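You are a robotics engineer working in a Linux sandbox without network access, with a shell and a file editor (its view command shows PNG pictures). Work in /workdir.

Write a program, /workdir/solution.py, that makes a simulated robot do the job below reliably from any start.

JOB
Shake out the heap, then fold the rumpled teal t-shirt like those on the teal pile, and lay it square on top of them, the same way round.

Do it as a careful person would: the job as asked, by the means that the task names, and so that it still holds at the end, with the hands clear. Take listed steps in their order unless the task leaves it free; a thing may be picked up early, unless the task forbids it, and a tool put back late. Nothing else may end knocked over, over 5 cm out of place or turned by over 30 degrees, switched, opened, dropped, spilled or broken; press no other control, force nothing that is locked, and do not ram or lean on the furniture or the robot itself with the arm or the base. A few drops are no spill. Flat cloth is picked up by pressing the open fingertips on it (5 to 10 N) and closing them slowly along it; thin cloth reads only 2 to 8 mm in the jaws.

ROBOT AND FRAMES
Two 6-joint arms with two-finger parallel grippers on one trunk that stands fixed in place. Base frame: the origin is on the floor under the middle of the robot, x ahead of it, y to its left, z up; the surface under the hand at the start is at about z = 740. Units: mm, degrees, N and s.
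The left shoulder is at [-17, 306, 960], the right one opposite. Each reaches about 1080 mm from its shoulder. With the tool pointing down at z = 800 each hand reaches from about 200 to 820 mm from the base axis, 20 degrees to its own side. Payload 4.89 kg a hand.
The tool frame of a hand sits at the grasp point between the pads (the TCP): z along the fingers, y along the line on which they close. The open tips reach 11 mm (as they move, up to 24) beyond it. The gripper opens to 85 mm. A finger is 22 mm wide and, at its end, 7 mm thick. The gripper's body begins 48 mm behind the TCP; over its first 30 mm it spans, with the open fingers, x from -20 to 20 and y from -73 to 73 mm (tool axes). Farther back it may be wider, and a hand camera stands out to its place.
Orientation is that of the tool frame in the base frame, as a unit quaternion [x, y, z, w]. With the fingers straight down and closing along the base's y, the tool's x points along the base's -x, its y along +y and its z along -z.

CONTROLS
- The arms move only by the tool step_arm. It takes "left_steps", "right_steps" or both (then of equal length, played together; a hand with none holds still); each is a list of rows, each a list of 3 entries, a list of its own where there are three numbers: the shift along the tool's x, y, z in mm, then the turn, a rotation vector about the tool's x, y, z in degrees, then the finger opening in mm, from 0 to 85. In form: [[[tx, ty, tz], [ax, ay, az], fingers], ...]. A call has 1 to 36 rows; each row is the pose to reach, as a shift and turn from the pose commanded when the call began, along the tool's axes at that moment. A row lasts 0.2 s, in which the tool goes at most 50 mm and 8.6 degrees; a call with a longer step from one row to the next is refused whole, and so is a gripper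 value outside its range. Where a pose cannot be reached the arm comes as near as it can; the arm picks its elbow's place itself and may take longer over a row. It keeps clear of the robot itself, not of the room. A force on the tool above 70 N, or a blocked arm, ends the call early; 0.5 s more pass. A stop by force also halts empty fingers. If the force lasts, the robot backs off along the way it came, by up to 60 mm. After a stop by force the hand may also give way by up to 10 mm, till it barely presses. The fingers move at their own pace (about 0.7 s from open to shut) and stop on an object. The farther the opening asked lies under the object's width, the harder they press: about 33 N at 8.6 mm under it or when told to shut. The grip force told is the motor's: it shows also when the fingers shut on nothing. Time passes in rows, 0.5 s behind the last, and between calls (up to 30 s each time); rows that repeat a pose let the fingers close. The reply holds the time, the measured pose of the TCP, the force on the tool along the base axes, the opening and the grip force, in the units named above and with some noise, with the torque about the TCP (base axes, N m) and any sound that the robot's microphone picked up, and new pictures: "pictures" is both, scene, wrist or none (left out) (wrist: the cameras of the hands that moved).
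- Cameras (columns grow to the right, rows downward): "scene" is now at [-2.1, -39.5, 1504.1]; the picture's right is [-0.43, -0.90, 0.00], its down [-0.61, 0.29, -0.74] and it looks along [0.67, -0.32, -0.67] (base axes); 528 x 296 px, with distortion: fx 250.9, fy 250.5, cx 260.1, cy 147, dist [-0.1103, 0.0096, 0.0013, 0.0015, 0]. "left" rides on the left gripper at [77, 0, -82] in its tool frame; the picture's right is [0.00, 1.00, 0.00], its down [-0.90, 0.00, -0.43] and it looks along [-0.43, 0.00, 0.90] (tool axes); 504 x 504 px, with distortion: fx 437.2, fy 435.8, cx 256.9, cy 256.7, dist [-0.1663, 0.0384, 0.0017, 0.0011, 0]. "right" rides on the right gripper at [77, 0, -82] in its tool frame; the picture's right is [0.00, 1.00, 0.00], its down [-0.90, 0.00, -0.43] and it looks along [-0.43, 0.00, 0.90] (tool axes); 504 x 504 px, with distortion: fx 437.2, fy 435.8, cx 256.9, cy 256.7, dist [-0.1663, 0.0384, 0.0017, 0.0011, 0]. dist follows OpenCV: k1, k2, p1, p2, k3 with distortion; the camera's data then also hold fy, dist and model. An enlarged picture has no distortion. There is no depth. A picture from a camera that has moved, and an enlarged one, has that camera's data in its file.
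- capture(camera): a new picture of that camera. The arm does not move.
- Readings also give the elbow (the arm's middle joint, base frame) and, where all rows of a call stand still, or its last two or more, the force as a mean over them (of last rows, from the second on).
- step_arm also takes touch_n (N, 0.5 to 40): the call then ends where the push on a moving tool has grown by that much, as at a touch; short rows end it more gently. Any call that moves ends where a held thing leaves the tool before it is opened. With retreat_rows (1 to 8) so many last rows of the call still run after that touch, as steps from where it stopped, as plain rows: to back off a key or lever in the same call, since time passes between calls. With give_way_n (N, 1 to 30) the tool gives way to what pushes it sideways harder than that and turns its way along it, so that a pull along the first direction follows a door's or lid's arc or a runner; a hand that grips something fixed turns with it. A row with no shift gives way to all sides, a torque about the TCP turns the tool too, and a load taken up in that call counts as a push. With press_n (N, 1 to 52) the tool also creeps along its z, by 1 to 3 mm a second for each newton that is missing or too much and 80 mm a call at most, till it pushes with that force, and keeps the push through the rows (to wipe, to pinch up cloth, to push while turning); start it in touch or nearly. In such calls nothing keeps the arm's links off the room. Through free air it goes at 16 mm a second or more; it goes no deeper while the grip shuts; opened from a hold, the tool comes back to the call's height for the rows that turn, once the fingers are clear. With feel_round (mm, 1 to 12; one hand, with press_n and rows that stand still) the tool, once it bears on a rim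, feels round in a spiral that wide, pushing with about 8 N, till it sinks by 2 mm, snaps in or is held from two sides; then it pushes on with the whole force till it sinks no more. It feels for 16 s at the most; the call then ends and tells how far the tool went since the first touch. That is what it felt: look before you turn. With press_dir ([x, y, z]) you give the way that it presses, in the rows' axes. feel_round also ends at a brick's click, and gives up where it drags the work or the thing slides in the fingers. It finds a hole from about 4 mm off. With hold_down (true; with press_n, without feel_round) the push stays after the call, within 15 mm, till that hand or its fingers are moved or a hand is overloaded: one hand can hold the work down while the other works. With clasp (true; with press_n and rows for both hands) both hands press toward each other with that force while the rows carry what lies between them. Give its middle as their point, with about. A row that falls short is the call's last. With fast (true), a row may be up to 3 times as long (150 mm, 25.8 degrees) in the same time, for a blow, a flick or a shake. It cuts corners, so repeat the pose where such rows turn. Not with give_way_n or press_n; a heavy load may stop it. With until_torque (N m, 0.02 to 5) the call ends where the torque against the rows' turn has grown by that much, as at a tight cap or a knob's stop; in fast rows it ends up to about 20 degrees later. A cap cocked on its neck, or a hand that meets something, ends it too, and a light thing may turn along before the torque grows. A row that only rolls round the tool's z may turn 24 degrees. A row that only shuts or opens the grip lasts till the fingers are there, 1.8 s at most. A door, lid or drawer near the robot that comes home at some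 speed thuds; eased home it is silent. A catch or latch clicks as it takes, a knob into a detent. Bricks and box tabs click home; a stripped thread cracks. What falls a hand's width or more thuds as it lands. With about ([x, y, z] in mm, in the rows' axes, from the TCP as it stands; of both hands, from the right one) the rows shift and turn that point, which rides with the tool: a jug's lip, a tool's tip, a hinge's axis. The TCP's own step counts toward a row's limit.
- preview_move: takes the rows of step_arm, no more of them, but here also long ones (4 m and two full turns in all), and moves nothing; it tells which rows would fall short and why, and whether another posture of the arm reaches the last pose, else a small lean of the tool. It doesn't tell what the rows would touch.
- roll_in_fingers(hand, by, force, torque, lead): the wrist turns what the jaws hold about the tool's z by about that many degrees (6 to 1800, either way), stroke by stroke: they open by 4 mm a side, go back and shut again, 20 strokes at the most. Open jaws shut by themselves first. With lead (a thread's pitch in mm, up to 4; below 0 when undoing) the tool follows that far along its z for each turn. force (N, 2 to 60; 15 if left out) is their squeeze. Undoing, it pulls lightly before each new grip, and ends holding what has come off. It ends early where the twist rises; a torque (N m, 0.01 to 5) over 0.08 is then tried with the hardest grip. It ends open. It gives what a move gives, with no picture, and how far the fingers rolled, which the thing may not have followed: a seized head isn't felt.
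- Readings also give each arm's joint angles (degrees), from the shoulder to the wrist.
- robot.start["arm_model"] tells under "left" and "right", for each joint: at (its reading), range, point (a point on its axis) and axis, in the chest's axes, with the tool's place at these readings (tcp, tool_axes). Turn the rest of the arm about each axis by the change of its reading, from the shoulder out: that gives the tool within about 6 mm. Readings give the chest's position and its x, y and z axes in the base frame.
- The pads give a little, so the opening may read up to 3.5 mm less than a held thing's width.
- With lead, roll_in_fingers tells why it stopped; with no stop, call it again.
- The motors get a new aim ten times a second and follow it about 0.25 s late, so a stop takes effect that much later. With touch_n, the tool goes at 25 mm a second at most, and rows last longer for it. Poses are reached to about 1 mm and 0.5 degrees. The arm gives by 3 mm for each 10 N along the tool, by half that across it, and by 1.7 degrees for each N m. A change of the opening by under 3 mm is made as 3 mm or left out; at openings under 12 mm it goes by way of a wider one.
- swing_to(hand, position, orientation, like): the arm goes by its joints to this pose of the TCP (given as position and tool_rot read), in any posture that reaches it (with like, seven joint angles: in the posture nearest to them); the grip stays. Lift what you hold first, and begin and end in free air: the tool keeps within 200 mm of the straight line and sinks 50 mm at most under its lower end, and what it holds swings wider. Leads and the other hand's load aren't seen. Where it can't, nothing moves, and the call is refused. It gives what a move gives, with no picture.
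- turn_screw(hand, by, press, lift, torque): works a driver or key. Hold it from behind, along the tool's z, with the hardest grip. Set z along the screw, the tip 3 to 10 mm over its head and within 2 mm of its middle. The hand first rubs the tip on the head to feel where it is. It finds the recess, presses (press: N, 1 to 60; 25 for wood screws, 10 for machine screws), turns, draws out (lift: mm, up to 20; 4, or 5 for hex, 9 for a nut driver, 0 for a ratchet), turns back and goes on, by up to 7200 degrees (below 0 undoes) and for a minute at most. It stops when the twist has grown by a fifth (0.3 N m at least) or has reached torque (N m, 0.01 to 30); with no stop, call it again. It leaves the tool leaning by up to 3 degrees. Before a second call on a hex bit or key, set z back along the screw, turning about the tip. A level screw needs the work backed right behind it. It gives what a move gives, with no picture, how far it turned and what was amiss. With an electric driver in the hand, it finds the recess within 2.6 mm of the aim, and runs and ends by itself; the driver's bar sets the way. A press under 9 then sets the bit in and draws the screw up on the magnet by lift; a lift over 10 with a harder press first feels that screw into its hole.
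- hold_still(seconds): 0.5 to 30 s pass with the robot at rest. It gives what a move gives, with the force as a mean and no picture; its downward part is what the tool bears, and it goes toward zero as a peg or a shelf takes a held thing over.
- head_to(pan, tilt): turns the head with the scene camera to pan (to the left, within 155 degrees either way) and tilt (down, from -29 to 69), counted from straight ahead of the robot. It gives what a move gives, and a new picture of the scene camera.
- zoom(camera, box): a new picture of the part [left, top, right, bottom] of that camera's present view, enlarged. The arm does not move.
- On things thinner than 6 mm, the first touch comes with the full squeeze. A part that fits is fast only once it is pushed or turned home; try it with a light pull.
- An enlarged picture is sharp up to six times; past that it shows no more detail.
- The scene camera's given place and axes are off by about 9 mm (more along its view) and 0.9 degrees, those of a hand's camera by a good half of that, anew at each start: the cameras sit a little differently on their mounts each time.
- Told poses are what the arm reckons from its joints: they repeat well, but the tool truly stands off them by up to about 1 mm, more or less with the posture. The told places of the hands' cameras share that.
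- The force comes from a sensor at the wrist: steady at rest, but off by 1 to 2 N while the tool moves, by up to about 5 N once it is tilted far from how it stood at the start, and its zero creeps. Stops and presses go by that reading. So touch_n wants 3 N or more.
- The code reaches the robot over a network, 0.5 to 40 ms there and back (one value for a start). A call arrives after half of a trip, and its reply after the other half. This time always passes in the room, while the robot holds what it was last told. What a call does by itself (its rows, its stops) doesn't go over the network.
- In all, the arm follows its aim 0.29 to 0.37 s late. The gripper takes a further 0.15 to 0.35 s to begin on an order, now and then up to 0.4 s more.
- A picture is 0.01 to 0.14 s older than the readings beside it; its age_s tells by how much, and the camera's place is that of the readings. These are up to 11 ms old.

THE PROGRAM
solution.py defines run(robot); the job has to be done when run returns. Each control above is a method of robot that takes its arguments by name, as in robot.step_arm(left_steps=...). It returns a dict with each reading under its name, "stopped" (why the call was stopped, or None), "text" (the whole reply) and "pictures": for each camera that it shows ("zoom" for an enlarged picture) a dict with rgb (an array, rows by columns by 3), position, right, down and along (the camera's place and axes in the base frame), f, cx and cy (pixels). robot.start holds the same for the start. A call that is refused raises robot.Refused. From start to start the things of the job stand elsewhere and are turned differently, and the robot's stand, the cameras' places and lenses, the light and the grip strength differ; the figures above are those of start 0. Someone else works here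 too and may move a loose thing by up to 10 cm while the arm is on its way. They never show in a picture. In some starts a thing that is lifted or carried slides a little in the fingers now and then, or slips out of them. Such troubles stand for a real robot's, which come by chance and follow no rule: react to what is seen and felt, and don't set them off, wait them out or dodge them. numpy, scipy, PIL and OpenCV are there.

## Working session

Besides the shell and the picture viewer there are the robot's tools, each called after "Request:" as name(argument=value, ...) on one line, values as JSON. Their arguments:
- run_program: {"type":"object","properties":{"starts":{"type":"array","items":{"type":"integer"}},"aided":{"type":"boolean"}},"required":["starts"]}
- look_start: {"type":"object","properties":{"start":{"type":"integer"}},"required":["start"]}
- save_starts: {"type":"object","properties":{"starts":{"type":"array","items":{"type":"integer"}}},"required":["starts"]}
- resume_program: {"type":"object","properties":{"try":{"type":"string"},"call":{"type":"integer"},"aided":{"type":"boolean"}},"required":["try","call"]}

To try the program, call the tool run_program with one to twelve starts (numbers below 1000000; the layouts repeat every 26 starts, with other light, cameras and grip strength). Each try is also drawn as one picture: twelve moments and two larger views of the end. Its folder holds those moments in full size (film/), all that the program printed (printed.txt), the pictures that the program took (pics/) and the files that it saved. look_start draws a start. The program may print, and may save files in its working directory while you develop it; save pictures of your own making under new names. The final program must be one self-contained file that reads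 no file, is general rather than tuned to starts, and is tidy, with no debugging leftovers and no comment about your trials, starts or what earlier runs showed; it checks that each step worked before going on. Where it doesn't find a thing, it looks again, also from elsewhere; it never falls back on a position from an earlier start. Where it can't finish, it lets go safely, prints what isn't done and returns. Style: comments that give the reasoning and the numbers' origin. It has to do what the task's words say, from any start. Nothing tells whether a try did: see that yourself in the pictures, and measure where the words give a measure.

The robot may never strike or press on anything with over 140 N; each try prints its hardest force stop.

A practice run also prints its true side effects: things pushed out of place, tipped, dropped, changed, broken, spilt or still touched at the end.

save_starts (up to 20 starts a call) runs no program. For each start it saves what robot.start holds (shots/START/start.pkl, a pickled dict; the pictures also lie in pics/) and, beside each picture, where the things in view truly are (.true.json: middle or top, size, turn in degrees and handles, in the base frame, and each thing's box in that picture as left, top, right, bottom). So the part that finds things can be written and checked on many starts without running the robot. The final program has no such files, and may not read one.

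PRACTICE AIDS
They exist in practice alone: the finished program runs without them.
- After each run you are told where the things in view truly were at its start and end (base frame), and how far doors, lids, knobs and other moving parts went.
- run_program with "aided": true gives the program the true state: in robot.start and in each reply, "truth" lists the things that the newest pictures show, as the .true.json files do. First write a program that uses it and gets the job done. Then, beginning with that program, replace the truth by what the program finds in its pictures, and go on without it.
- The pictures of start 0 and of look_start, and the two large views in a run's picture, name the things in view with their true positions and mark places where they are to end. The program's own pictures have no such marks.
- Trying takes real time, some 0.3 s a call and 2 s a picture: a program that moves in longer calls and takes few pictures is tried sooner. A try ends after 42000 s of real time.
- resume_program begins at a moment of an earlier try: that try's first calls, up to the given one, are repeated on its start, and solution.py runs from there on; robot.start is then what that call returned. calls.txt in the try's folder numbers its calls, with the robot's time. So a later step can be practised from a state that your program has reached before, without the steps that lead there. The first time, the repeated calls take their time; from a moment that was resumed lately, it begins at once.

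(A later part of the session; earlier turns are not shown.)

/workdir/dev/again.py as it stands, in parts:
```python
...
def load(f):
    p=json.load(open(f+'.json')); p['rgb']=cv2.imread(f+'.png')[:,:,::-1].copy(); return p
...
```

```bash
cd /workdir; cat dev/p1_vision.py
```

```text
"""Shake out a rumpled t-shirt, fold it like those on the pile and lay it on top of them.

Plan
  1. Take the heap by two corners, pull it taut, shake it and lay it down: the hem comes free.
  2. Take the hem and lay the shirt out face up, its collar away from the robot.
  3. For each side, lift the line of the fold till the side hangs free, and lay it back down
     on top of that side. This leaves a strip as wide as the pile, the sleeves underneath.
  4. Lift the strip where it is to be folded across, so that it hangs double, and draw it onto
     the pile with the collar half uppermost.
Every step ends with a look, and what is seen decides the next step; so a slip or a shirt that
someone has moved only costs a repeat. Units: mm, degrees, N; base frame.
"""
import cv2
import numpy as np
from scipy.ndimage import gaussian_filter1d, maximum_filter1d
from scipy.optimize import least_squares
from scipy.spatial.transform import Rotation as Rot

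HANDS = ('left', 'right')
SIDE = {'left': 1, 'right': -1}          # sign of y on each hand's side
UP = np.array([0.0, 0.0, 1.0])

# The work place, measured in the scene camera's picture: a table in the corner of a room.
TABLE = 740.0
TABLE_AREA = (190, 890, -890, 590)       # x from, x to (back wall), y from, y to (left wall)

# The garment, measured lying flat.
SHIRT_WIDTH = 316.0
SHIRT_LENGTH = 428.0                     # hem to collar
ARMPIT = 255.0                           # from the hem
CUFF_SPAN = 480.0                        # with the sleeves spread; pulled taut they span 510
COLLAR_TIPS = 106                        # between the two ends of the collar, its highest points
PRINT_MIDDLE = 290.0                     # from the hem; the print covers some 3500 square mm
OPEN_SIDE = 0.44 * SHIRT_WIDTH           # a side that reaches farther from the axis is not yet folded
SHIRT_AREA = 140e3                       # of its outline, in square mm


class Setback(Exception):
    """A step did not work; the shirt has to be looked at afresh."""


def unit(degrees):
    return np.array([np.cos(np.radians(degrees)), np.sin(np.radians(degrees))])


def bearing(v):
    return float(np.degrees(np.arctan2(v[1], v[0])))


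def wrap(degrees):
    return (degrees + 180) % 360 - 180


def leftward(v):
    return np.array([-v[1], v[0]])


# ------------------------------------------------------------------------------------ seeing

class Camera:
    """One picture with its lens and its pose, corrected by the mount's error if that is known."""

    def __init__(self, pic, mount=None, clear_rows=None):
        self.rgb = pic['rgb']
        self.lens = np.array([[pic['f'], 0, pic['cx']], [0, pic.get('fy', pic['f']), pic['cy']], [0, 0, 1]])
        self.dist = np.array(pic.get('dist', [0] * 5), float)
        self.axes = np.array([pic['right'], pic['down'], pic['along']], float).T
        self.place = np.array(pic['position'], float)
        self.rows = clear_rows or len(self.rgb)      # below these, a hand camera sees its fingers
        if mount is not None:
            self.place = self.place + self.axes @ mount[:3]
            self.axes = self.axes @ Rot.from_rotvec(mount[3:], degrees=True).as_matrix()

    def pixels(self, points):
        """Columns and rows of base points; off the picture for those behind or far aside."""
        q = (points - self.place) @ self.axes
        x, y = q[..., 0] / np.maximum(q[..., 2], 1), q[..., 1] / np.maximum(q[..., 2], 1)
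        k1, k2, p1, p2, _ = self.dist
        r2 = x * x + y * y
        gain = 1 + k1 * r2 + k2 * r2 * r2
        u = self.lens[0, 2] + self.lens[0, 0] * (x * gain + 2 * p1 * x * y + p2 * (r2 + 2 * x * x))
        v = self.lens[1, 2] + self.lens[1, 1] * (y * gain + 2 * p2 * x * y + p1 * (r2 + 2 * y * y))
        return np.where(r2 < 2.5, u, -9).astype(np.float32), np.where(r2 < 2.5, v, -9).astype(np.float32)

    def slopes(self, pixels):
        """Right and down per unit of depth for these pixels, free of distortion."""
        return cv2.undistortPoints(np.asarray(pixels, float).reshape(-1, 1, 2), self.lens, self.dist)[:, 0]

    def behind(self, points, z):
        """Where the lines of sight through these points meet the level z."""
        d = points - self.place
        return (self.place + d * (z - self.place[2]) / d[..., 2:])[..., :2]


def tealness(rgb):
    """Green over red, which shade hardly changes: 0.3 to 0.45 on the cloth, about 0 on the table."""
    rgb = rgb.astype(np.float32)
    return (rgb[..., 1] - rgb[..., 0]) / (rgb[..., 1] + rgb[..., 0] + 10)


TEAL = 0.14                              # under half way: the cloth pales at its rounded edges

# Innermost and topmost point of either open fingertip in a hand camera's axes, from the gripper's size.
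FINGERTIPS = np.array([[-43.3, 36, 120.6], [-46, 21.2, 112.4], [43.3, 36, 120.6], [46, 21.2, 112.4]])
MOUNT_PLAY = np.array([3, 3, 5, 0.35, 0.35, 0.35])   # how far off a hand camera is said to sit
PIXEL = 0.0023                           # one pixel of a hand camera as a slope


def see_fingertips(pic):
    """The slopes at which the open fingertips show, and the rows above them; None if unclear."""
    cam = Camera(pic)
    rgb = cv2.GaussianBlur(cam.rgb, (0, 0), 0.8)
    light = rgb.max(axis=2)
    dark = (light < 0.5 * np.median(light[200:290])) & (tealness(rgb) < TEAL)
    dark[:290] = False                   # the tips show at about row 335, give or take 35
    labels = cv2.connectedComponents(cv2.morphologyEx(dark.astype(np.uint8), cv2.MORPH_OPEN, np.ones((5, 5))))[1]
    seen, top = [], len(rgb)
    for side, corner in ((-1, labels[440:, :60]), (1, labels[440:, -60:])):
        if not corner.any():
            return None
        rows, cols = np.nonzero(labels == np.bincount(corner[corner > 0]).argmax())
        slopes = cam.slopes(np.c_[cols, rows])
        seen += [side * np.sort(side * slopes[:, 0])[7], np.sort(slopes[:, 1])[5]]
        top = min(top, rows.min())
    return np.array(seen), int(top) - 6


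def mount_misfit(mount, seen):
    """How badly a mount error (shift, turn) explains the fingertips, and how unlikely it is."""
    q = (FINGERTIPS - mount[:3]) @ Rot.from_rotvec(mount[3:], degrees=True).as_matrix()
    expected = np.array([q[0, 0], q[1, 1], q[2, 0], q[3, 1]]) / q[:, 2]
    return np.r_[(expected - seen) / (1.5 * PIXEL), mount / MOUNT_PLAY]


class Shape:
    """A patch of teal seen from above: its outline (anticlockwise, a point each mm) and its print."""

    def __init__(self, outline, print_points, whole, cut):
        self.outline = outline
        self.print = print_points        # one point for each square mm of the white print
        self.whole = whole               # False if it runs out of the pictures
        self.cut = cut                   # for each point: the pile or a picture's edge ends the patch here
        moments = cv2.moments(outline.astype(np.float32))
        self.area = moments['m00']
        self.middle = np.array([moments['m10'], moments['m01']]) / self.area

    def bend(self, reach):
        """At each point: the inner angle between chords of that reach, and the way inward."""
        ahead = np.roll(self.outline, -reach, axis=0) - self.outline
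        back = np.roll(self.outline, reach, axis=0) - self.outline
        start = np.degrees(np.arctan2(ahead[:, 1], ahead[:, 0]))
        inner = (np.degrees(np.arctan2(back[:, 1], back[:, 0])) - start) % 360
        return inner, wrap(start + inner / 2)

    def corners(self, widest=130):
        """Corners as dicts: index, place, way inward, angle, and angle at the very tip."""
        inner, inward = self.bend(22)
        tip, _ = self.bend(7)
        both = inner + tip
        best = np.min([np.roll(both, k) for k in range(-20, 21)], axis=0)
        return [dict(index=i, place=self.outline[i], inward=inward[i], angle=inner[i], tip=tip[i])
                for i in np.nonzero((both == best) & (inner < widest) & ~maximum_filter1d(self.cut, 9, mode='wrap'))[0]]


def top_view(cams, area, z, hide=None):
    """A map of area = (x from, to, y from, to) at the level z, a pixel to the mm, and what of it was seen.

    Each spot is read from the camera that looks down on it most steeply. hide lists the corners
    of something solid, the pile, whose picture is blacked out.
    """
    xs, ys = np.arange(area[0], area[1], dtype=np.float32), np.arange(area[2], area[3], dtype=np.float32)
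    grid = np.dstack([*np.meshgrid(xs, ys), np.full((len(ys), len(xs)), z, np.float32)])
    rgb, steepest = np.zeros(grid.shape, np.float32), np.zeros(grid.shape[:2])
    for cam in cams:
        u, v = cam.pixels(grid)
        steep = (cam.place[2] - z) / np.linalg.norm(grid - cam.place, axis=2)
        use = (u > 1) & (u < cam.rgb.shape[1] - 2) & (v > 1) & (v < cam.rows - 2) & (steep > steepest)
        view = cv2.GaussianBlur(cv2.remap(cam.rgb, u, v, cv2.INTER_LINEAR, borderMode=cv2.BORDER_REPLICATE), (0, 0), 1)
        if hide is not None:
            cv2.fillConvexPoly(view, cv2.convexHull((cam.behind(hide, z) - [xs[0], ys[0]]).astype(np.int32)), (0, 0, 0))
        rgb[use], steepest[use] = view[use], steep[use]
    return rgb, steepest > 0


def shapes(cams, area, z, hide=None, least=2500):
    """The teal patches in a top view that cover at least so many square mm, the largest first."""
    rgb, seen = top_view(cams, area, z, hide)
    teal, light = tealness(rgb), rgb[..., 0]
    blue = (rgb[..., 2] - rgb[..., 1]) / (rgb[..., 2] + rgb[..., 1] + 1)
    origin = np.array([area[0], area[2]], float)
    unseen = cv2.erode(seen.astype(np.uint8), np.ones((5, 5)), borderValue=0) == 0
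    blank = cv2.dilate((rgb.max(axis=2) == 0).astype(np.uint8), np.ones((7, 7))) > 0
    mask = cv2.morphologyEx((teal > TEAL).astype(np.uint8), cv2.MORPH_OPEN, np.ones((3, 3)))
    # Where the print runs over an edge, its lines (up to 10 mm wide) must not notch the outline.
    mask = cv2.morphologyEx(mask, cv2.MORPH_CLOSE, cv2.getStructuringElement(cv2.MORPH_ELLIPSE, (15, 15)))
    found = []
    for contour in cv2.findContours(mask, cv2.RETR_EXTERNAL, cv2.CHAIN_APPROX_NONE)[0]:
        if cv2.contourArea(contour) < least:
            continue
        inside = cv2.drawContours(np.zeros_like(mask), [contour], 0, 1, -1) > 0
        if np.median((teal - blue)[inside]) < 0.18:  # the cloth gives 0.23 or more, the robot's blue caps 0.15 at most
            continue
        points = contour[:, 0].astype(float)
        if cv2.contourArea(contour, oriented=True) < 0:
            points = points[::-1]
        points = np.mean([np.roll(points, k, axis=0) for k in range(-2, 3)], axis=0)
        run = np.r_[0, np.cumsum(np.linalg.norm(np.diff(points, axis=0), axis=1))]
        outline = np.c_[[np.interp(np.arange(run[-1]), run, points[:, k]) for k in (0, 1)]].T + origin
        white = inside & (teal < TEAL) & (light > 2 * np.median(light[inside]))
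        white &= cv2.erode(inside.astype(np.uint8), np.ones((7, 7))) > 0
        cut = blank[tuple(np.round(outline - origin).astype(int).T[::-1])]
        found.append(Shape(outline, np.argwhere(white)[:, ::-1] + origin, not (inside & unseen).any(), cut))
    return sorted(found, key=lambda shape: -shape.area)


def shift_of(shape, cam, xy, z, hide, reach=20):
    """How far the shape's outline near xy lies from where it was, as a close view shows it.

    Also gives the part of the view that even then does not match. Along a straight edge nothing
    can be told, so a shift costs a little.
    """
    x, y = np.round(xy).astype(int)
    rgb, seen = top_view([cam], (x - 90, x + 91, y - 90, y + 91), z, hide)
    now = np.where(tealness(rgb) > TEAL, 1, -1) * seen
    then = np.full((181 + 2 * reach,) * 2, -1, np.float32)
    cv2.fillPoly(then, [np.round(shape.outline - [x - 90 - reach, y - 90 - reach]).astype(np.int32)], 1)
    wrong = (seen.sum() - cv2.matchTemplate(then, now.astype(np.float32), cv2.TM_CCORR)) / 2
    shifts = reach - np.indices(wrong.shape)[::-1].reshape(2, -1).T
    best = np.argmin(wrong.ravel() + 1.5 * (shifts ** 2).sum(axis=1))
    return shifts[best].astype(float), wrong.ravel()[best] / max(seen.sum(), 1)


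def around(xy, half):
    """The part of the table within half a side of xy (a little more where cloth stands up before a wall)."""
    return (int(max(xy[0] - half, TABLE_AREA[0] - 20)), int(min(xy[0] + half, TABLE_AREA[1] + 40)),
            int(max(xy[1] - half, TABLE_AREA[2])), int(min(xy[1] + half, TABLE_AREA[3] + 20)))


class Frame:
    """Axes on the table that lie along a garment: (s, w) = toward the collar, to the left of that."""

    def __init__(self, origin, along):
        self.origin = np.asarray(origin, float)
        self.along = along / np.linalg.norm(along)
        self.across = leftward(self.along)

    def of(self, xy):
        return (np.asarray(xy) - self.origin) @ np.c_[self.along, self.across]

    def at(self, s, w):
        return self.origin + s * self.along + w * self.across


def line_fit(points):
    """Slope and offset of w over s, fitted once more without the worst fifth (puckers, stray corners)."""
    fit = np.polyfit(*points.T, 1)
    off = np.abs(np.polyval(fit, points[:, 0]) - points[:, 1])
    return np.polyfit(*points[off <= np.percentile(off, 80)].T, 1)


class Oblong:
    """A folded garment's outline as an oblong: a frame at its middle, its length and its width."""

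    def __init__(self, shape, along):
        frame = Frame(shape.middle, along)
        for _ in range(3):               # turn the frame till both long edges lie evenly about it
            p = frame.of(shape.outline)
            low, high = p[:, 0].min(), p[:, 0].max()
            flanks = p[(p[:, 0] > low + 25) & (p[:, 0] < high - 45)]     # the shoulders slope over 45 mm
            left, right = line_fit(flanks[flanks[:, 1] > 0]), line_fit(flanks[flanks[:, 1] < 0])
            slope, offset = (left + right) / 2
            frame = Frame(frame.at((low + high) / 2, offset), frame.along + slope * frame.across)
        p = frame.of(shape.outline)
        self.shape, self.frame = shape, frame
        self.length, self.width = np.ptp(p[:, 0]), left[1] - right[1]
        sides = np.where(p[:, 1] > 0, p[:, 1] - np.polyval(left, p[:, 0]), np.polyval(right, p[:, 0]) - p[:, 1])
        self.overhang = sides.max()      # how far anything stands out beyond the straight sides


def find_hem(shape):
    """The two corners of the hem, in the outline's order, or None.

    The hem is the one straight edge of the body's width from which two straight sides run off at
    right angles; at the top the sleeves spoil that. Folds can look much the same, so a tucked-in
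    corner is forgiven only when nearly all of the shirt shows.
    """
    if shape.area < 0.64 * SHIRT_AREA:   # hung from the cuffs, it shows three quarters
        return None
    best, least, count = None, 60 if shape.area > 0.85 * SHIRT_AREA else 28, len(shape.outline)
    corners = shape.corners(140)
    for a in corners:
        for b in corners:
            chord = b['place'] - a['place']
            width, between = np.linalg.norm(chord), (b['index'] - a['index']) % count
            if not 0.8 * SHIRT_WIDTH < width < 1.12 * SHIRT_WIDTH or between > 1.25 * SHIRT_WIDTH:
                continue
            p = Frame(a['place'], chord).of(np.roll(shape.outline, -a['index'], axis=0))
            sides = p[-130], p[(between + 130) % count] - [width, 0]     # half way up to the armpits
            flaw = np.abs(p[:between, 1]).max() + sum(abs(side[0]) for side in sides) / 2 + abs(width - SHIRT_WIDTH) / 3
            if flaw < least and min(side[1] for side in sides) > 95:
                best, least = (a, b), flaw
    return best


def collar_of(shape, frame):
    """The point midway between the collar's two tips, which stand out at the far end of the frame."""
    p = frame.of(shape.outline)
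    column = np.round(p[:, 1] - p[:, 1].min()).astype(int)
    top = np.full(column.max() + 1, p[:, 0].max() - 60)
    np.maximum.at(top, column, p[:, 0])
    both = gaussian_filter1d(maximum_filter1d(top, 3), 3)
    both = (both[COLLAR_TIPS:] + both[:-COLLAR_TIPS]) / 2
    return frame.at(both.max() + 2, p[:, 1].min() + np.argmax(both) + COLLAR_TIPS / 2)


def find_collar(shape):
    """A frame at the collar if that points away from the robot, with the print below it; else None."""
    if len(shape.print) < 1500:
        return None
    mark = shape.print.mean(axis=0)
    frame = Frame(mark, unit(0))
    for _ in range(3):
        collar = collar_of(shape, frame)
        frame = Frame(collar, collar - mark)
    fits = abs(np.linalg.norm(collar - mark) - (SHIRT_LENGTH - PRINT_MIDDLE)) < 20 and abs(bearing(frame.along)) < 30
    return frame if fits else None


class Spread:
    """A shape read as the shirt with its collar away from the robot, its sides open or folded under.

    The frame starts at the middle of the hem. straight tells whether the reading fits: the shirt
    lies face up at its full length, with a straight hem.
    """

    def __init__(self, shape):
        self.shape, self.straight = shape, False
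        frame = Frame(shape.middle, unit(0))
        for _ in range(3):
            p = frame.of(shape.outline)
            foot = p[:, 0].min()
            # Between the hem's corners, which may be tucked in, and the sleeves.
            body = p[(p[:, 0] > foot + 60) & (p[:, 0] < foot + 0.8 * ARMPIT)]
            if min((body[:, 1] > 0).sum(), (body[:, 1] < 0).sum()) < 50:
                return
            edges = {side: line_fit(body[side * body[:, 1] > 0]) for side in (1, -1)}
            middle = np.polyval(edges[1] + edges[-1], foot) / 2
            hem = p[(p[:, 0] < foot + 60) & (np.abs(p[:, 1] - middle) < 55)]
            if len(hem) < 50:
                return
            hem_line = line_fit(hem[:, ::-1])
            slope = np.median([edges[1][0], edges[-1][0], -hem_line[0]])
            last, frame = frame, Frame(frame.origin, frame.along + slope * frame.across)
        collar = collar_of(shape, last)
        top, axis = last.of(collar)
        # A side that is still open lies half a width from the axis, which fixes the axis best.
        waist = foot + ARMPIT / 2
        halves = {side: side * (np.polyval(edge, waist) - axis) for side, edge in edges.items()}
        aside = [axis + side * (half - SHIRT_WIDTH / 2) for side, half in halves.items() if half > OPEN_SIDE]
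        along = collar - last.at(waist, np.mean(aside)) if aside else frame.along
        self.length = top - np.polyval(hem_line, axis)
        self.frame = Frame(collar - self.length * along / np.linalg.norm(along), along)
        self.reach = {side: (side * self.frame.of(shape.outline)[:, 1]).max() for side in (1, -1)}
        mark = self.frame.of(shape.print).mean(axis=0) if len(shape.print) > 1000 else np.zeros(2)
        self.straight = (abs(self.length - SHIRT_LENGTH) < 17 and abs(bearing(along)) < 20
                         and np.linalg.norm(mark - [PRINT_MIDDLE, 0]) < 35
                         and max(halves.values()) < 0.57 * SHIRT_WIDTH and abs(hem_line[0]) < 0.15
                         and np.abs(np.polyval(hem_line, hem[:, 1]) - hem[:, 0]).max() < 10)

    def end(self, sign, w):
        """s of the shoulder (+1) or the hem (-1) just inward of w."""
        p = self.frame.of(self.shape.outline)
        return sign * (sign * p[np.abs(p[:, 1] - 0.9 * w) < 8, 0]).max()
```

```bash
cd /workdir; cat dev/p9_debug.py; cat dev/variants.py; cat dev/build.sh dev/final.sh; cat dev/p8_starts.py | cut -c1-300; python3 -c "
import pickle
s=pickle.load(open('shots/0/start.pkl','rb'))
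import pprint
pprint.pprint(s['arm_model'],width=200)"
```

```text
# ================= practice layer (not in the final program)
import time, pickle, traceback
T0 = time.time()
V, NV, JOB, FIRED, WHERE = {}, [0], [None], set(), []
np.set_printoptions(precision=1, suppress=True, linewidth=200)
class Enough(BaseException): pass
def note(*a):
    print(*[round(float(x), 1) if isinstance(x, (float, np.floating)) else x for x in a])
def state(job, tag):
    r = job.arms.reply
    print('[%s] real %d t %.0f' % (tag, time.time() - T0, r['t']), *['%s z%.1f F%.1f o%.1f g%.0f' % (h[0].upper(), r[h + '_position'][2], r[h + '_ft_force'][2], r[h + '_opening'], r[h + '_grasp_force']) for h in HANDS])
def truth(job, r=None):
    for t in (r or job.arms.reply).get('truth', []):
        if t['name'] == 'teal t-shirt':
            print('    truth', {k: (np.array(v, int).tolist() if k in ('own_corners', 'corners', 'neck', 'centre') else v) for k, v in t.items() if k not in ('name', 'box')})
def piles(job, r=None, tag=''):
    print('    piles', tag, [(t['centre'], t.get('yaw')) for t in (r or job.arms.reply).get('truth', []) if t['name'] != 'teal t-shirt'])
def debug_view(job, shape, xy, z=None, half=(270, 290)):
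    NV[0] += 1
    cams = [job.hand_camera(h) for h in HANDS if h in job.arms.reply['pictures']]
    xs = np.arange(xy[0] + half[0], xy[0] - half[0], -1.); ys = np.arange(xy[1] + half[1], xy[1] - half[1], -1.)
    Y, X = np.meshgrid(ys, xs); G = np.dstack([X, Y, np.full_like(X, z or TABLE + 3)])
    im = np.zeros(G.shape, np.uint8); best = np.zeros(X.shape)
    for c in cams:
        u, v = c.pixels(G); st = 1 / np.linalg.norm(G - c.place, axis=2)
        use = (u > 0) & (u < 503) & (v > 0) & (v < c.rows) & (st > best)
        im[use] = cv2.remap(c.rgb, u, v, cv2.INTER_LINEAR)[use]; best[use] = st[use]
    im = cv2.convertScaleAbs(im[:, :, ::-1], alpha=1.4)
    if shape is not None:
        for p in shape.outline[::4]:
            cv2.circle(im, (int(round(ys[0] - p[1])), int(round(xs[0] - p[0]))), 0, (0, 255, 255))
        pickle.dump((shape.outline, shape.print, shape.whole, shape.cut), open('shape%02d.pkl' % NV[0], 'wb'))
    if z and z > 770:
        for p in job.pile.shape.outline[::4]:
            cv2.circle(im, (int(round(ys[0] - p[1])), int(round(xs[0] - p[0]))), 0, (0, 0, 255))
    cv2.imwrite('top%02d.png' % NV[0], im)
def debug_scene(job, p=None, R=100):
    NV[0] += 1
    if p is None:
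        p = np.mean([job.arms.pose[h].tip for h in HANDS], axis=0); p[2] = max(760, p[2] - 100)
    c = Camera(dict(position=[-4, 0, 1492], right=[0, -1, 0], down=[-.766, 0, -.643], along=[.643, 0, -.766], f=251, cx=260, cy=147, rgb=np.zeros((296, 528, 3)), dist=[-.11, .01, 0, 0, 0]))
    u, v = [float(x) for x in c.pixels(np.asarray(p, float))]
    H = int(R * .7); u = np.clip(u, R, 528 - R); v = np.clip(v, H, 296 - H)
    r = job.robot.zoom(camera='scene', box=[int(u - R), int(v - H), int(u + R), int(v + H)])
    cv2.imwrite('side%02d.png' % NV[0], r['pictures']['zoom']['rgb'][:, :, ::-1])
    return r
def wrap_method(name, before=None, after=None):
    inner = getattr(Job, name)
    def outer(job, *a, **k):
        if job.arms.reply['t'] > V.get('cap', 420) and name != 'put_down': raise Enough()
        WHERE.append([name, 0])
        try:
            if before: before(job, *a, **k)
            r = inner(job, *a, **k)
            if after:
                r2 = after(job, r, *a, **k)
                if r2 is not None: r = r2
            return r
        finally:
            WHERE.pop()
    outer.__name__ = name
    setattr(Job, name, outer)
def after_survey(job, shape, xy, z=3):
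    debug_view(job, shape, (shape.outline.min(0) + shape.outline.max(0)) / 2, TABLE + z); state(job, 'survey %d' % NV[0]); truth(job)
    sp = Spread(shape)
    if hasattr(sp, 'reach'):
        q = sp.frame.of(shape.outline)
        prof = lambda sd: np.array([(sd * q[np.abs(q[:, 0] - s) < 4, 1]).max() if (np.abs(q[:, 0] - s) < 4).any() else 0 for s in (20, 100, 200, 270, 330, 375)]).round()
        note('    spread', sp.straight, sp.length, sp.frame.origin, bearing(sp.frame.along), 'L', prof(1), 'R', prof(-1), 'hem', bool(find_hem(shape)))
    else: note('    not spread; hem', bool(find_hem(shape)), 'area', shape.area)
def after_stack(job, shape):
    debug_view(job, shape, job.pile.frame.origin, job.pile_top + PACKET - 8, (170, 150)); state(job, 'stack %d' % NV[0]); truth(job); piles(job)
    note('    excess', job.excess(shape).ravel(), 'overhang', Oblong(shape, job.pile.frame.along).overhang, 'collar', job.pile.frame.of(collar_of(shape, job.pile.frame)), 'print', len(shape.print))
def after_pile(job, pile, *a):
    note('pile', pile.frame.origin, bearing(pile.frame.along), pile.width, pile.length, 'top', job.pile_top, 'print', len(pile.shape.print)); piles(job)
def before_follow(job, stages, **k):
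    owner = [w for w in WHERE[:-1] if w[0] in STEPS][-1]; owner[1] += 1
    COUNT[owner[0]] = COUNT.get(owner[0], 0) + (owner[1] == 1)
    key = (owner[0], COUNT[owner[0]], owner[1])
    for fault in V.get('faults', ()):
        if fault[:3] == key and fault not in FIRED:
            FIRED.add(fault); hands, part = fault[3:]
            n = int(len(stages) * part)
            if n: job.arms.move({h: [s[h] for s in stages[:n]] for h in stages[0]})
            del stages[:n]
            print('FAULT', fault)
            job.arms.move({h: [job.arms.pose[h].but(jaw=j) for j in (30, 30, 30, 30, 30, 0, 0, 0, 0)] for h in hands})
            state(job, 'fault'); debug_scene(job, R=130)
            job.check_hold(HANDS)
def after_follow(job, r, stages, **k):
    owner = [w for w in WHERE[:-1] if w[0] in STEPS][-1]
    if owner[0] == 'put_on_pile' and owner[1] >= 2 and V.get('watch', True):
        piles(job, debug_scene(job), 'follow %d' % owner[1])
def after_inspect(job, r):
    note('inspect', r)
    if V.get('redo') and 'redo' not in FIRED:
        FIRED.add('redo'); return 'of a test'
def after_shift(shape, cam, xy, z, hide, reach=20, inner=shift_of):
    r = inner(shape, cam, xy, z, hide, reach); note('    shift', xy.round(), r[0], 100 * r[1]); return r
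shift_of = after_shift
COUNT = {}
STEPS = ('shake_out', 'shake_and_lay', 'draw_out', 'trail', 'shake_by_collar', 'lay_out', 'fold_side', 'put_on_pile', 'take_off_pile', 'square_up', 'find_shirt', 'put_down')
for name in STEPS:
    wrap_method(name, before=lambda job, *a, name=name: note('>>', name, 't', job.arms.reply['t'], *[x for x in a if isinstance(x, int)]))
wrap_method('survey', after=after_survey)
wrap_method('look_at_stack', after=after_stack)
wrap_method('measure_pile', after=after_pile)
wrap_method('pinch', after=lambda job, r, *a, **k: state(job, 'pinched'))
wrap_method('follow', before_follow, after_follow)
wrap_method('inspect', after=after_inspect)
wrap_method('find_shirt', after=lambda job, shape: debug_view(job, shape, shape.middle))
def after_choose(job, r, shape):
    if V.get('refold') and r[0].__name__ == 'put_on_pile' and 'refold' not in FIRED:
        FIRED.add('refold'); collar = find_collar(shape); print('REFOLD', bool(collar))
        if collar: return job.shake_by_collar, shape, collar
wrap_method('choose_step', after=after_choose)
def layout_of(robot):
    for t in robot.start.get('truth', []):
        if t['name'] == 'teal t-shirt':
            return int(np.argmin(np.linalg.norm(np.array(HEAPS) - t['centre'][:2], axis=1)))
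def run(robot):
    k = layout_of(robot); V.update(VARIANTS.get(k, {})); print('layout', k, V)
    globals().update({a: b for a, b in V.items() if a.isupper()})
    job = Job(robot)
    try:
        print('RESULT', job.do())
        debug_scene(job, [*job.pile.frame.origin, 800], 60)
    except (Exception, Enough):
        print(traceback.format_exc()[-700:], job.arms.reply['text'][:600])
    state(job, 'end')
    for _ in range(40): print(' ' * 100)
A = dict(FLARE=6.0)
B = dict(FROM_HEM=55.0, FROM_SHOULDER=45.0, FIRST_INSET=3.0, SECOND_INSET=0.0)
C = dict(STRETCH=7.0, FLARE=4.0)
D = dict(FROM_HEM=55.0, FLARE=6.0, STRETCH=6.0)
VARIANTS = {
 0: dict(A), 4: dict(A), 5: dict(A, refold=True),
 7: dict(B), 12: dict(B), 15: dict(B, refold=True),
 16: dict(C), 17: dict(C, redo=True), 18: dict(C, refold=True),
 19: dict(D), 25: dict(D), 20: dict(D, refold=True),
}
for v in VARIANTS.values(): v.setdefault('cap', 330)
cd /workdir; cat dev/p1_vision.py dev/p2_motion.py dev/p3_job.py dev/p8_starts.py dev/variants.py dev/p9_debug.py > ${1:-solution.py}
cd /workdir; cat dev/p1_vision.py dev/p2_motion.py dev/p3_job.py dev/p4_run.py > ${1:-solution.py}

HEAPS = [[752.0, -382.0], [669.0, -367.0], [672.0, -384.0], [696.0, -459.0], [746.0, -452.0], [709.0, -354.0], [724.0, -357.0], [651.0, -469.0], [732.0, -418.0], [751.0, -403.0], [761.0, -390.0], [732.0, -434.0], [734.0, -442.0], [710.0, -346.0], [653.0, -448.0], [754.0, -437.0], [700.0, -474.0], [6
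{'left': {'at': [34.12, 13.55, 0.0, 80.43, 93.98, 89.99, 34.12],
          'axis': [[0.0, 0.0, -1.0], [0.561, 0.8278, 0.0], [0.0, 0.0, 0.0], [0.561, 0.8278, 0.0], [-0.561, -0.8278, 0.0], [0.8278, -0.561, 0.0001], [0.0, 0.0002, 1.0]],
          'point': [[60.0, 420.0, 0.0], [-17.4, 305.8, 0.0], [-17.4, 305.8, 0.0], [138.5, 358.4, 413.2], [462.2, 139.0, 386.0], [391.0, 33.9, 386.0], [473.8, -22.3, 286.0]],
          'range': [[-170.0, 170.0], [-95.0, 112.0], [0.0, 0.0], [2.0, 164.0], [-66.0, 273.0], [-170.0, 170.0], [-175.0, 175.0]],
          'slides': [False, False, False, False, False, False, False],
          'tcp': [473.8, -22.3, 144.0],
          'tool_axes': [[-1.0, 0.0001, 0.0], [0.0001, 1.0, -0.0002], [0.0, -0.0002, -1.0]]},
 'right': {'at': [-28.09, -19.95, 0.0, 117.52, 97.61, 89.96, -28.12],
           'axis': [[0.0, 0.0, 1.0], [0.4709, 0.8822, 0.0], [0.0, 0.0, 0.0], [0.4709, 0.8822, 0.0], [-0.4709, -0.8822, 0.0], [-0.8822, 0.4709, -0.0007], [0.001, 0.0003, -1.0]],
           'point': [[60.0, -420.0, 0.0], [125.0, -298.3, 0.0], [125.0, -298.3, 0.0], [-64.6, -345.5, 399.5], [278.2, -528.5, 347.9], [338.0, -416.5, 347.9], [426.3, -463.6, 247.9]],
           'range': [[-170.0, 170.0], [-95.0, 112.0], [0.0, 0.0], [2.0, 164.0], [-66.0, 273.0], [-170.0, 170.0], [-175.0, 175.0]],
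           'slides': [False, False, False, False, False, False, False],
           'tcp': [426.4, -463.5, 105.9],
           'tool_axes': [[-1.0, -0.0005, -0.001], [-0.0005, 1.0, 0.0003], [0.001, 0.0003, -1.0]]}}
```

```bash
cd /workdir; cat > dev/fk.py <<'EOF'
import pickle, numpy as np, itertools
from scipy.spatial.transform import Rotation as Rot
M = pickle.load(open('/workdir/shots/0/start.pkl','rb'))['arm_model']
def fk(hand, q):
    m = M[hand]; P = [np.array(p, float) for p in m['point']] + [np.array(m['tcp'], float)]
    A = [np.array(a, float) for a in m['axis']]
    for i in range(7):
        if not A[i].any(): continue
        R = Rot.from_rotvec(A[i] / np.linalg.norm(A[i]) * (q[i] - m['at'][i]), degrees=True)
        for j in range(i + 1, 8):
            P[j] = P[i] + R.apply(P[j] - P[i])
            if j < 7: A[j] = R.apply(A[j])
    return np.array([P[i] for i in (0, 1, 3, 4, 5, 6, 7)]) + [0, 0, 960]
def seg(a, b, c, d):
    t = np.linspace(0, 1, 60)[:, None]
    return np.linalg.norm((a + t * (b - a))[:, None] - (c + t * (d - c))[None], axis=2).min()
N = ['sh', 'upper', 'fore', 'w1', 'w2', 'hand']
if __name__ == '__main__':
    np.set_printoptions(precision=0, suppress=True)
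    for L, R in (([61.6, 38.8, 0.0, 83.0, 122.3, 89.1, -33.9], [-19.5, -26.7, 0.0, 155.0, 119.6, 94.6, -103.5]),
                 ([61.8, 37.7, 0.0, 82.2, 120.2, 89.5, -33.9], [-19.5, -26.4, 0.0, 154.5, 118.8, 94.6, -103.4]),
                 ([61.1, 46.9, 0.0, 68.4, 116.1, 90.0, -10.8], [-29.6, -18.3, 0.0, 153.6, 135.3, 90.0, -137.9]),
                 ([61.6, 45.8, 0.0, 67.4, 113.7, 89.7, -10.4], [-31.2, -27.2, 0.0, 150.7, 123.5, 90.0, -138.9]),
                 ([62.6, 47.2, 0.0, 68.3, 117.9, 89.6, -10.3], [-35.9, -23.2, 0.0, 155.3, 130.2, 90.8, -142.8]),
                 ([62.8, 47.0, 0.0, 69.0, 117.7, 89.7, -10.0], [-35.5, -20.3, 0.0, 155.6, 135.2, 90.0, -142.4])):
        a, b = fk('left', L), fk('right', R)
        print(a.tolist() and np.round(a).astype(int).tolist()); print(np.round(b).astype(int).tolist())
        d = sorted((seg(a[i], a[i + 1], b[j], b[j + 1]), 'L' + N[i], 'R' + N[j]) for i in range(6) for j in range(6))
        print('   ', [(int(x), p, q) for x, p, q in d[:14]])
EOF
python3 dev/fk.py; grep -l preview runs/*/calls.txt | head; 
```

```text
[[60, 420, 960], [-61, 354, 960], [181, 182, 1291], [339, -111, 1085], [227, -171, 1085], [274, -261, 986], [272, -263, 844]]
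[[60, -420, 960], [106, -290, 960], [-118, -350, 1340], [172, -452, 1097], [215, -333, 1097], [291, -368, 983], [267, -372, 843]]
    [(102, 'Lhand', 'Rw2'), (102, 'Lw2', 'Rw2'), (108, 'Lhand', 'Rhand'), (109, 'Lw2', 'Rhand'), (135, 'Lw2', 'Rw1'), (145, 'Lhand', 'Rw1'), (162, 'Lw1', 'Rw1'), (162, 'Lw1', 'Rw2'), (169, 'Lhand', 'Rsh'), (169, 'Lhand', 'Rupper'), (171, 'Lw2', 'Rsh'), (171, 'Lw2', 'Rupper'), (208, 'Lw1', 'Rupper'), (210, 'Lw1', 'Rsh')]
[[60, 420, 960], [-62, 355, 960], [177, 188, 1296], [337, -112, 1101], [225, -172, 1101], [272, -261, 1001], [271, -262, 859]]
[[60, -420, 960], [106, -290, 960], [-116, -350, 1341], [175, -453, 1099], [217, -334, 1099], [293, -369, 984], [267, -372, 845]]
    [(98, 'Lhand', 'Rw2'), (98, 'Lw2', 'Rw2'), (108, 'Lhand', 'Rhand'), (111, 'Lw2', 'Rhand'), (126, 'Lw2', 'Rw1'), (133, 'Lhand', 'Rw1'), (161, 'Lw1', 'Rw1'), (161, 'Lw1', 'Rw2'), (168, 'Lhand', 'Rsh'), (168, 'Lhand', 'Rupper'), (173, 'Lw2', 'Rsh'), (173, 'Lw2', 'Rupper'), (214, 'Lw1', 'Rupper'), (219, 'Lw1', 'Rsh')]
[[60, 420, 960], [-61, 353, 960], [204, 145, 1250], [375, -165, 1083], [264, -227, 1083], [313, -316, 984], [314, -317, 842]]
[[60, -420, 960], [128, -300, 960], [-53, -348, 1364], [187, -484, 1085], [250, -374, 1085], [337, -423, 985], [337, -423, 843]]
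    [(97, 'Lhand', 'Rw2'), (97, 'Lw2', 'Rw2'), (108, 'Lhand', 'Rhand'), (110, 'Lw2', 'Rhand'), (120, 'Lw2', 'Rw1'), (132, 'Lhand', 'Rw1'), (147, 'Lw1', 'Rw1'), (147, 'Lw1', 'Rw2'), (178, 'Lw2', 'Rsh'), (178, 'Lw2', 'Rupper'), (185, 'Lhand', 'Rsh'), (185, 'Lhand', 'Rupper'), (191, 'Lw1', 'Rupper'), (197, 'Lw1', 'Rsh')]
[[60, 420, 960], [-61, 354, 960], [199, 149, 1256], [370, -168, 1102], [258, -229, 1102], [306, -318, 1003], [306, -319, 861]]
[[60, -420, 960], [132, -302, 960], [-103, -313, 1338], [177, -483, 1122], [243, -374, 1122], [328, -426, 1022], [328, -426, 880]]
    [(104, 'Lhand', 'Rw2'), (104, 'Lw2', 'Rw2'), (109, 'Lhand', 'Rhand'), (110, 'Lw2', 'Rhand'), (128, 'Lw2', 'Rw1'), (145, 'Lhand', 'Rw1'), (147, 'Lw1', 'Rw1'), (147, 'Lw1', 'Rw2'), (175, 'Lhand', 'Rsh'), (175, 'Lhand', 'Rupper'), (176, 'Lw2', 'Rsh'), (176, 'Lw2', 'Rupper'), (197, 'Lw1', 'Rupper'), (204, 'Lw1', 'Rsh')]
[[60, 420, 960], [-62, 357, 960], [197, 140, 1249], [360, -174, 1080], [247, -233, 1080], [295, -325, 984], [297, -331, 842]]
[[60, -420, 960], [141, -308, 960], [-71, -316, 1351], [164, -487, 1088], [239, -384, 1088], [316, -442, 985], [311, -441, 843]]
    [(102, 'Lhand', 'Rw2'), (102, 'Lw2', 'Rw2'), (110, 'Lhand', 'Rhand'), (118, 'Lw2', 'Rhand'), (121, 'Lw2', 'Rw1'), (131, 'Lhand', 'Rw1'), (149, 'Lw2', 'Rsh'), (149, 'Lw2', 'Rupper'), (151, 'Lw1', 'Rw1'), (151, 'Lw1', 'Rw2'), (155, 'Lhand', 'Rsh'), (155, 'Lhand', 'Rupper'), (169, 'Lw1', 'Rupper'), (177, 'Lw1', 'Rsh')]
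[[60, 420, 960], [-63, 357, 960], [196, 140, 1250], [357, -173, 1078], [244, -231, 1078], [291, -323, 981], [292, -327, 839]]
[[60, -420, 960], [140, -308, 960], [-56, -329, 1359], [169, -489, 1080], [242, -385, 1080], [324, -443, 980], [323, -443, 838]]
    [(103, 'Lhand', 'Rw2'), (103, 'Lw2', 'Rw2'), (119, 'Lw2', 'Rw1'), (120, 'Lhand', 'Rhand'), (124, 'Lw2', 'Rhand'), (126, 'Lhand', 'Rw1'), (145, 'Lw2', 'Rsh'), (145, 'Lw2', 'Rupper'), (151, 'Lhand', 'Rsh'), (151, 'Lhand', 'Rupper'), (154, 'Lw1', 'Rw1'), (154, 'Lw1', 'Rw2'), (165, 'Lw1', 'Rupper'), (174, 'Lw1', 'Rsh')]
runs/008_start0/calls.txt
runs/012_start0/calls.txt
```

```bash
cd /workdir; cat dev/probe.py; ls runs | head -8; grep -v '^ *$' runs/001_start0/printed.txt | cut -c1-400 | head -20
```

```text
def run(robot):
    arms = Arms(robot)
    def pair(c, turn, spread, tilt, z):
        f = Frame(c, unit(turn))
        return {h: reaching(h, Pose([*f.at(0, SIDE[h] * spread), z], turn - 90 * SIDE[h], -SIDE[h] * tilt * f.across, 56)) for h in HANDS}
    def preview(goal):
        call = {}
        for h, p in goal.items():
            back, tcp = arms.pose[h].rot().inv(), arms.pose[h].tcp()
            call[h + '_steps'] = [[back.apply(q.tcp() - tcp).tolist(), (back * q.rot()).as_rotvec(degrees=True).tolist(), 56.0] for q in (arms.pose[h].toward(p, .5), p)]
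        return robot.preview_move(**call)['text'][:230].replace('\n', ' ')
    arms.move({'left': Pose([450, 300, 1050], 0, jaw=85), 'right': Pose([450, -400, 1100], 0, jaw=85)})
    for c, turn in (((490, 110), 0), ((340, -240), 22), ((320, -340), -14)):
        arms.move(pair(c, turn, 80, 10, 900))
        for spread in (55, 45, 38, 30):
            for tilt in (0, 6, 12, 18):
                print(c, spread, tilt, preview(pair(c, turn, spread, tilt, 900)))
        g = pair(c, turn, 38, 12, 900); arms.move(g)
        print('moved', [(np.round(arms.measured(h, 0, 0).tip - g[h].tip, 1), g[h].lean.round()) for h in HANDS], arms.reply['left_ft_force'], arms.reply['stopped'])
        cv2.imwrite('p%d.png' % turn, robot.capture(camera='scene')['pictures']['scene']['rgb'][:, :, ::-1])
        arms.move(pair(c, turn, 80, 10, 900))
def note(*a): print(*a)
002_start1
004_start0
005_start0
006_start0
006_start5
007_start0
007_start12
007_start21grep: runs/001_start0/printed.txt: No such file or directory
```

```bash
cd /workdir; grep -v '^ *$' runs/012_start0/printed.txt | cut -c1-330 | head -60; grep -v '^ *$' runs/008_start0/printed.txt | cut -c1-330 | head -20
```

```text
(490, 110) 55 0 every row is in reach
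(490, 110) 55 6 every row is in reach
(490, 110) 55 12 every row is in reach
(490, 110) 55 18 every row is in reach
(490, 110) 45 0 every row is in reach
(490, 110) 45 6 every row is in reach
(490, 110) 45 12 every row is in reach
(490, 110) 45 18 every row is in reach
(490, 110) 38 0 every row is in reach
(490, 110) 38 6 every row is in reach
(490, 110) 38 12 every row is in reach
(490, 110) 38 18 every row is in reach
(490, 110) 30 0 every row is in reach
(490, 110) 30 6 every row is in reach
(490, 110) 30 12 every row is in reach
(490, 110) 30 18 every row is in reach
moved [(array([-0.3,  0.3, -0.4]), array([  0., -12.])), (array([-0.8,  0.2, -0.1]), array([-0., 12.]))] [0.1, 1.0, -0.2] None
(340, -240) 55 0 every row is in reach
(340, -240) 55 6 every row is in reach
(340, -240) 55 12 every row is in reach
(340, -240) 55 18 every row is in reach
(340, -240) 45 0 every row is in reach
(340, -240) 45 6 every row is in reach
(340, -240) 45 12 every row is in reach
(340, -240) 45 18 every row is in reach
(340, -240) 38 0 left hand would fall short: row 2 (row 2: the arm would meet the other arm; short by 6.0 mm and 1.0 degrees; another posture of the arm reaches the last pose)
(340, -240) 38 6 every row is in reach
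(340, -240) 38 12 every row is in reach
(340, -240) 38 18 every row is in reach
(340, -240) 30 0 every row is in reach
(340, -240) 30 6 every row is in reach
(340, -240) 30 12 every row is in reach
(340, -240) 30 18 every row is in reach
moved [(array([ 0.1,  0.5, -0.3]), array([  4., -11.])), (array([-0.5, -0.3, -0.1]), array([-4., 11.]))] [-0.6, 0.0, -0.1] None
(320, -340) 55 0 every row is in reach
(320, -340) 55 6 every row is in reach
(320, -340) 55 12 every row is in reach
(320, -340) 55 18 every row is in reach
(320, -340) 45 0 every row is in reach
(320, -340) 45 6 every row is in reach
(320, -340) 45 12 every row is in reach
(320, -340) 45 18 every row is in reach
(320, -340) 38 0 left hand would fall short: row 2 (row 2: the arm would meet the other arm; short by 6.0 mm and 1.0 degrees; another posture of the arm reaches the last pose)
(320, -340) 38 6 every row is in reach
(320, -340) 38 12 every row is in reach
(320, -340) 38 18 every row is in reach
(320, -340) 30 0 every row is in reach
(320, -340) 30 6 every row is in reach
(320, -340) 30 12 every row is in reach
(320, -340) 30 18 every row is in reach
moved [(array([-0.2, -0.2,  0.1]), array([ -3., -12.])), (array([-0.7,  0. , -0.2]), array([-1., 11.]))] [-0.1, -0.1, 0.2] None
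pair d160 t0 x770 | every row is in reach
pair d160 t0 x400 | every row is in reach
pair d130 t0 x770 | every row is in reach
pair d130 t0 x400 | every row is in reach
pair d130 t10 x770 | every row is in reach
pair d130 t10 x400 | every row is in reach
pair d110 t15 x770 | every row is in reach
pair d110 t15 x400 | every row is in reach
pair d100 t20 x770 | every row is in reach
pair d100 t20 x400 | every row is in reach
dict_keys(['stopped', 'text', 'every row is in reach', 'pictures'])
leftside Lnear | every row is in reach
leftside Lnear end | every row is in reach
leftside Lfar | right hand would fall short: row 1 (row 1: the arm would meet the other arm; short by 8.0 mm and 2.0 degrees; no clear posture reaches the last pose from here; it does with the tool turned by [11.0, -11.0, 0.0] degrees about the base axes)
rightside Rnear | every row is in reach
rightside Rnear end | every row is in reach
hem along x | every row is in reach
hem along x2 | every row is in reach
pile 265 -330 810 p0 | left hand would fall short: row 1, 2 (row 1: the arm would meet the other arm; short by 13.0 mm and 0.0 degrees; another posture of the arm reaches the last pose) right hand would fall short: row 1, 2 (row 1: the arm would meet the robot's body; short by 9.0 mm and 0.0 degrees; no clear posture reaches the
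pile 265 -330 810 p20 | every row is in reach
```

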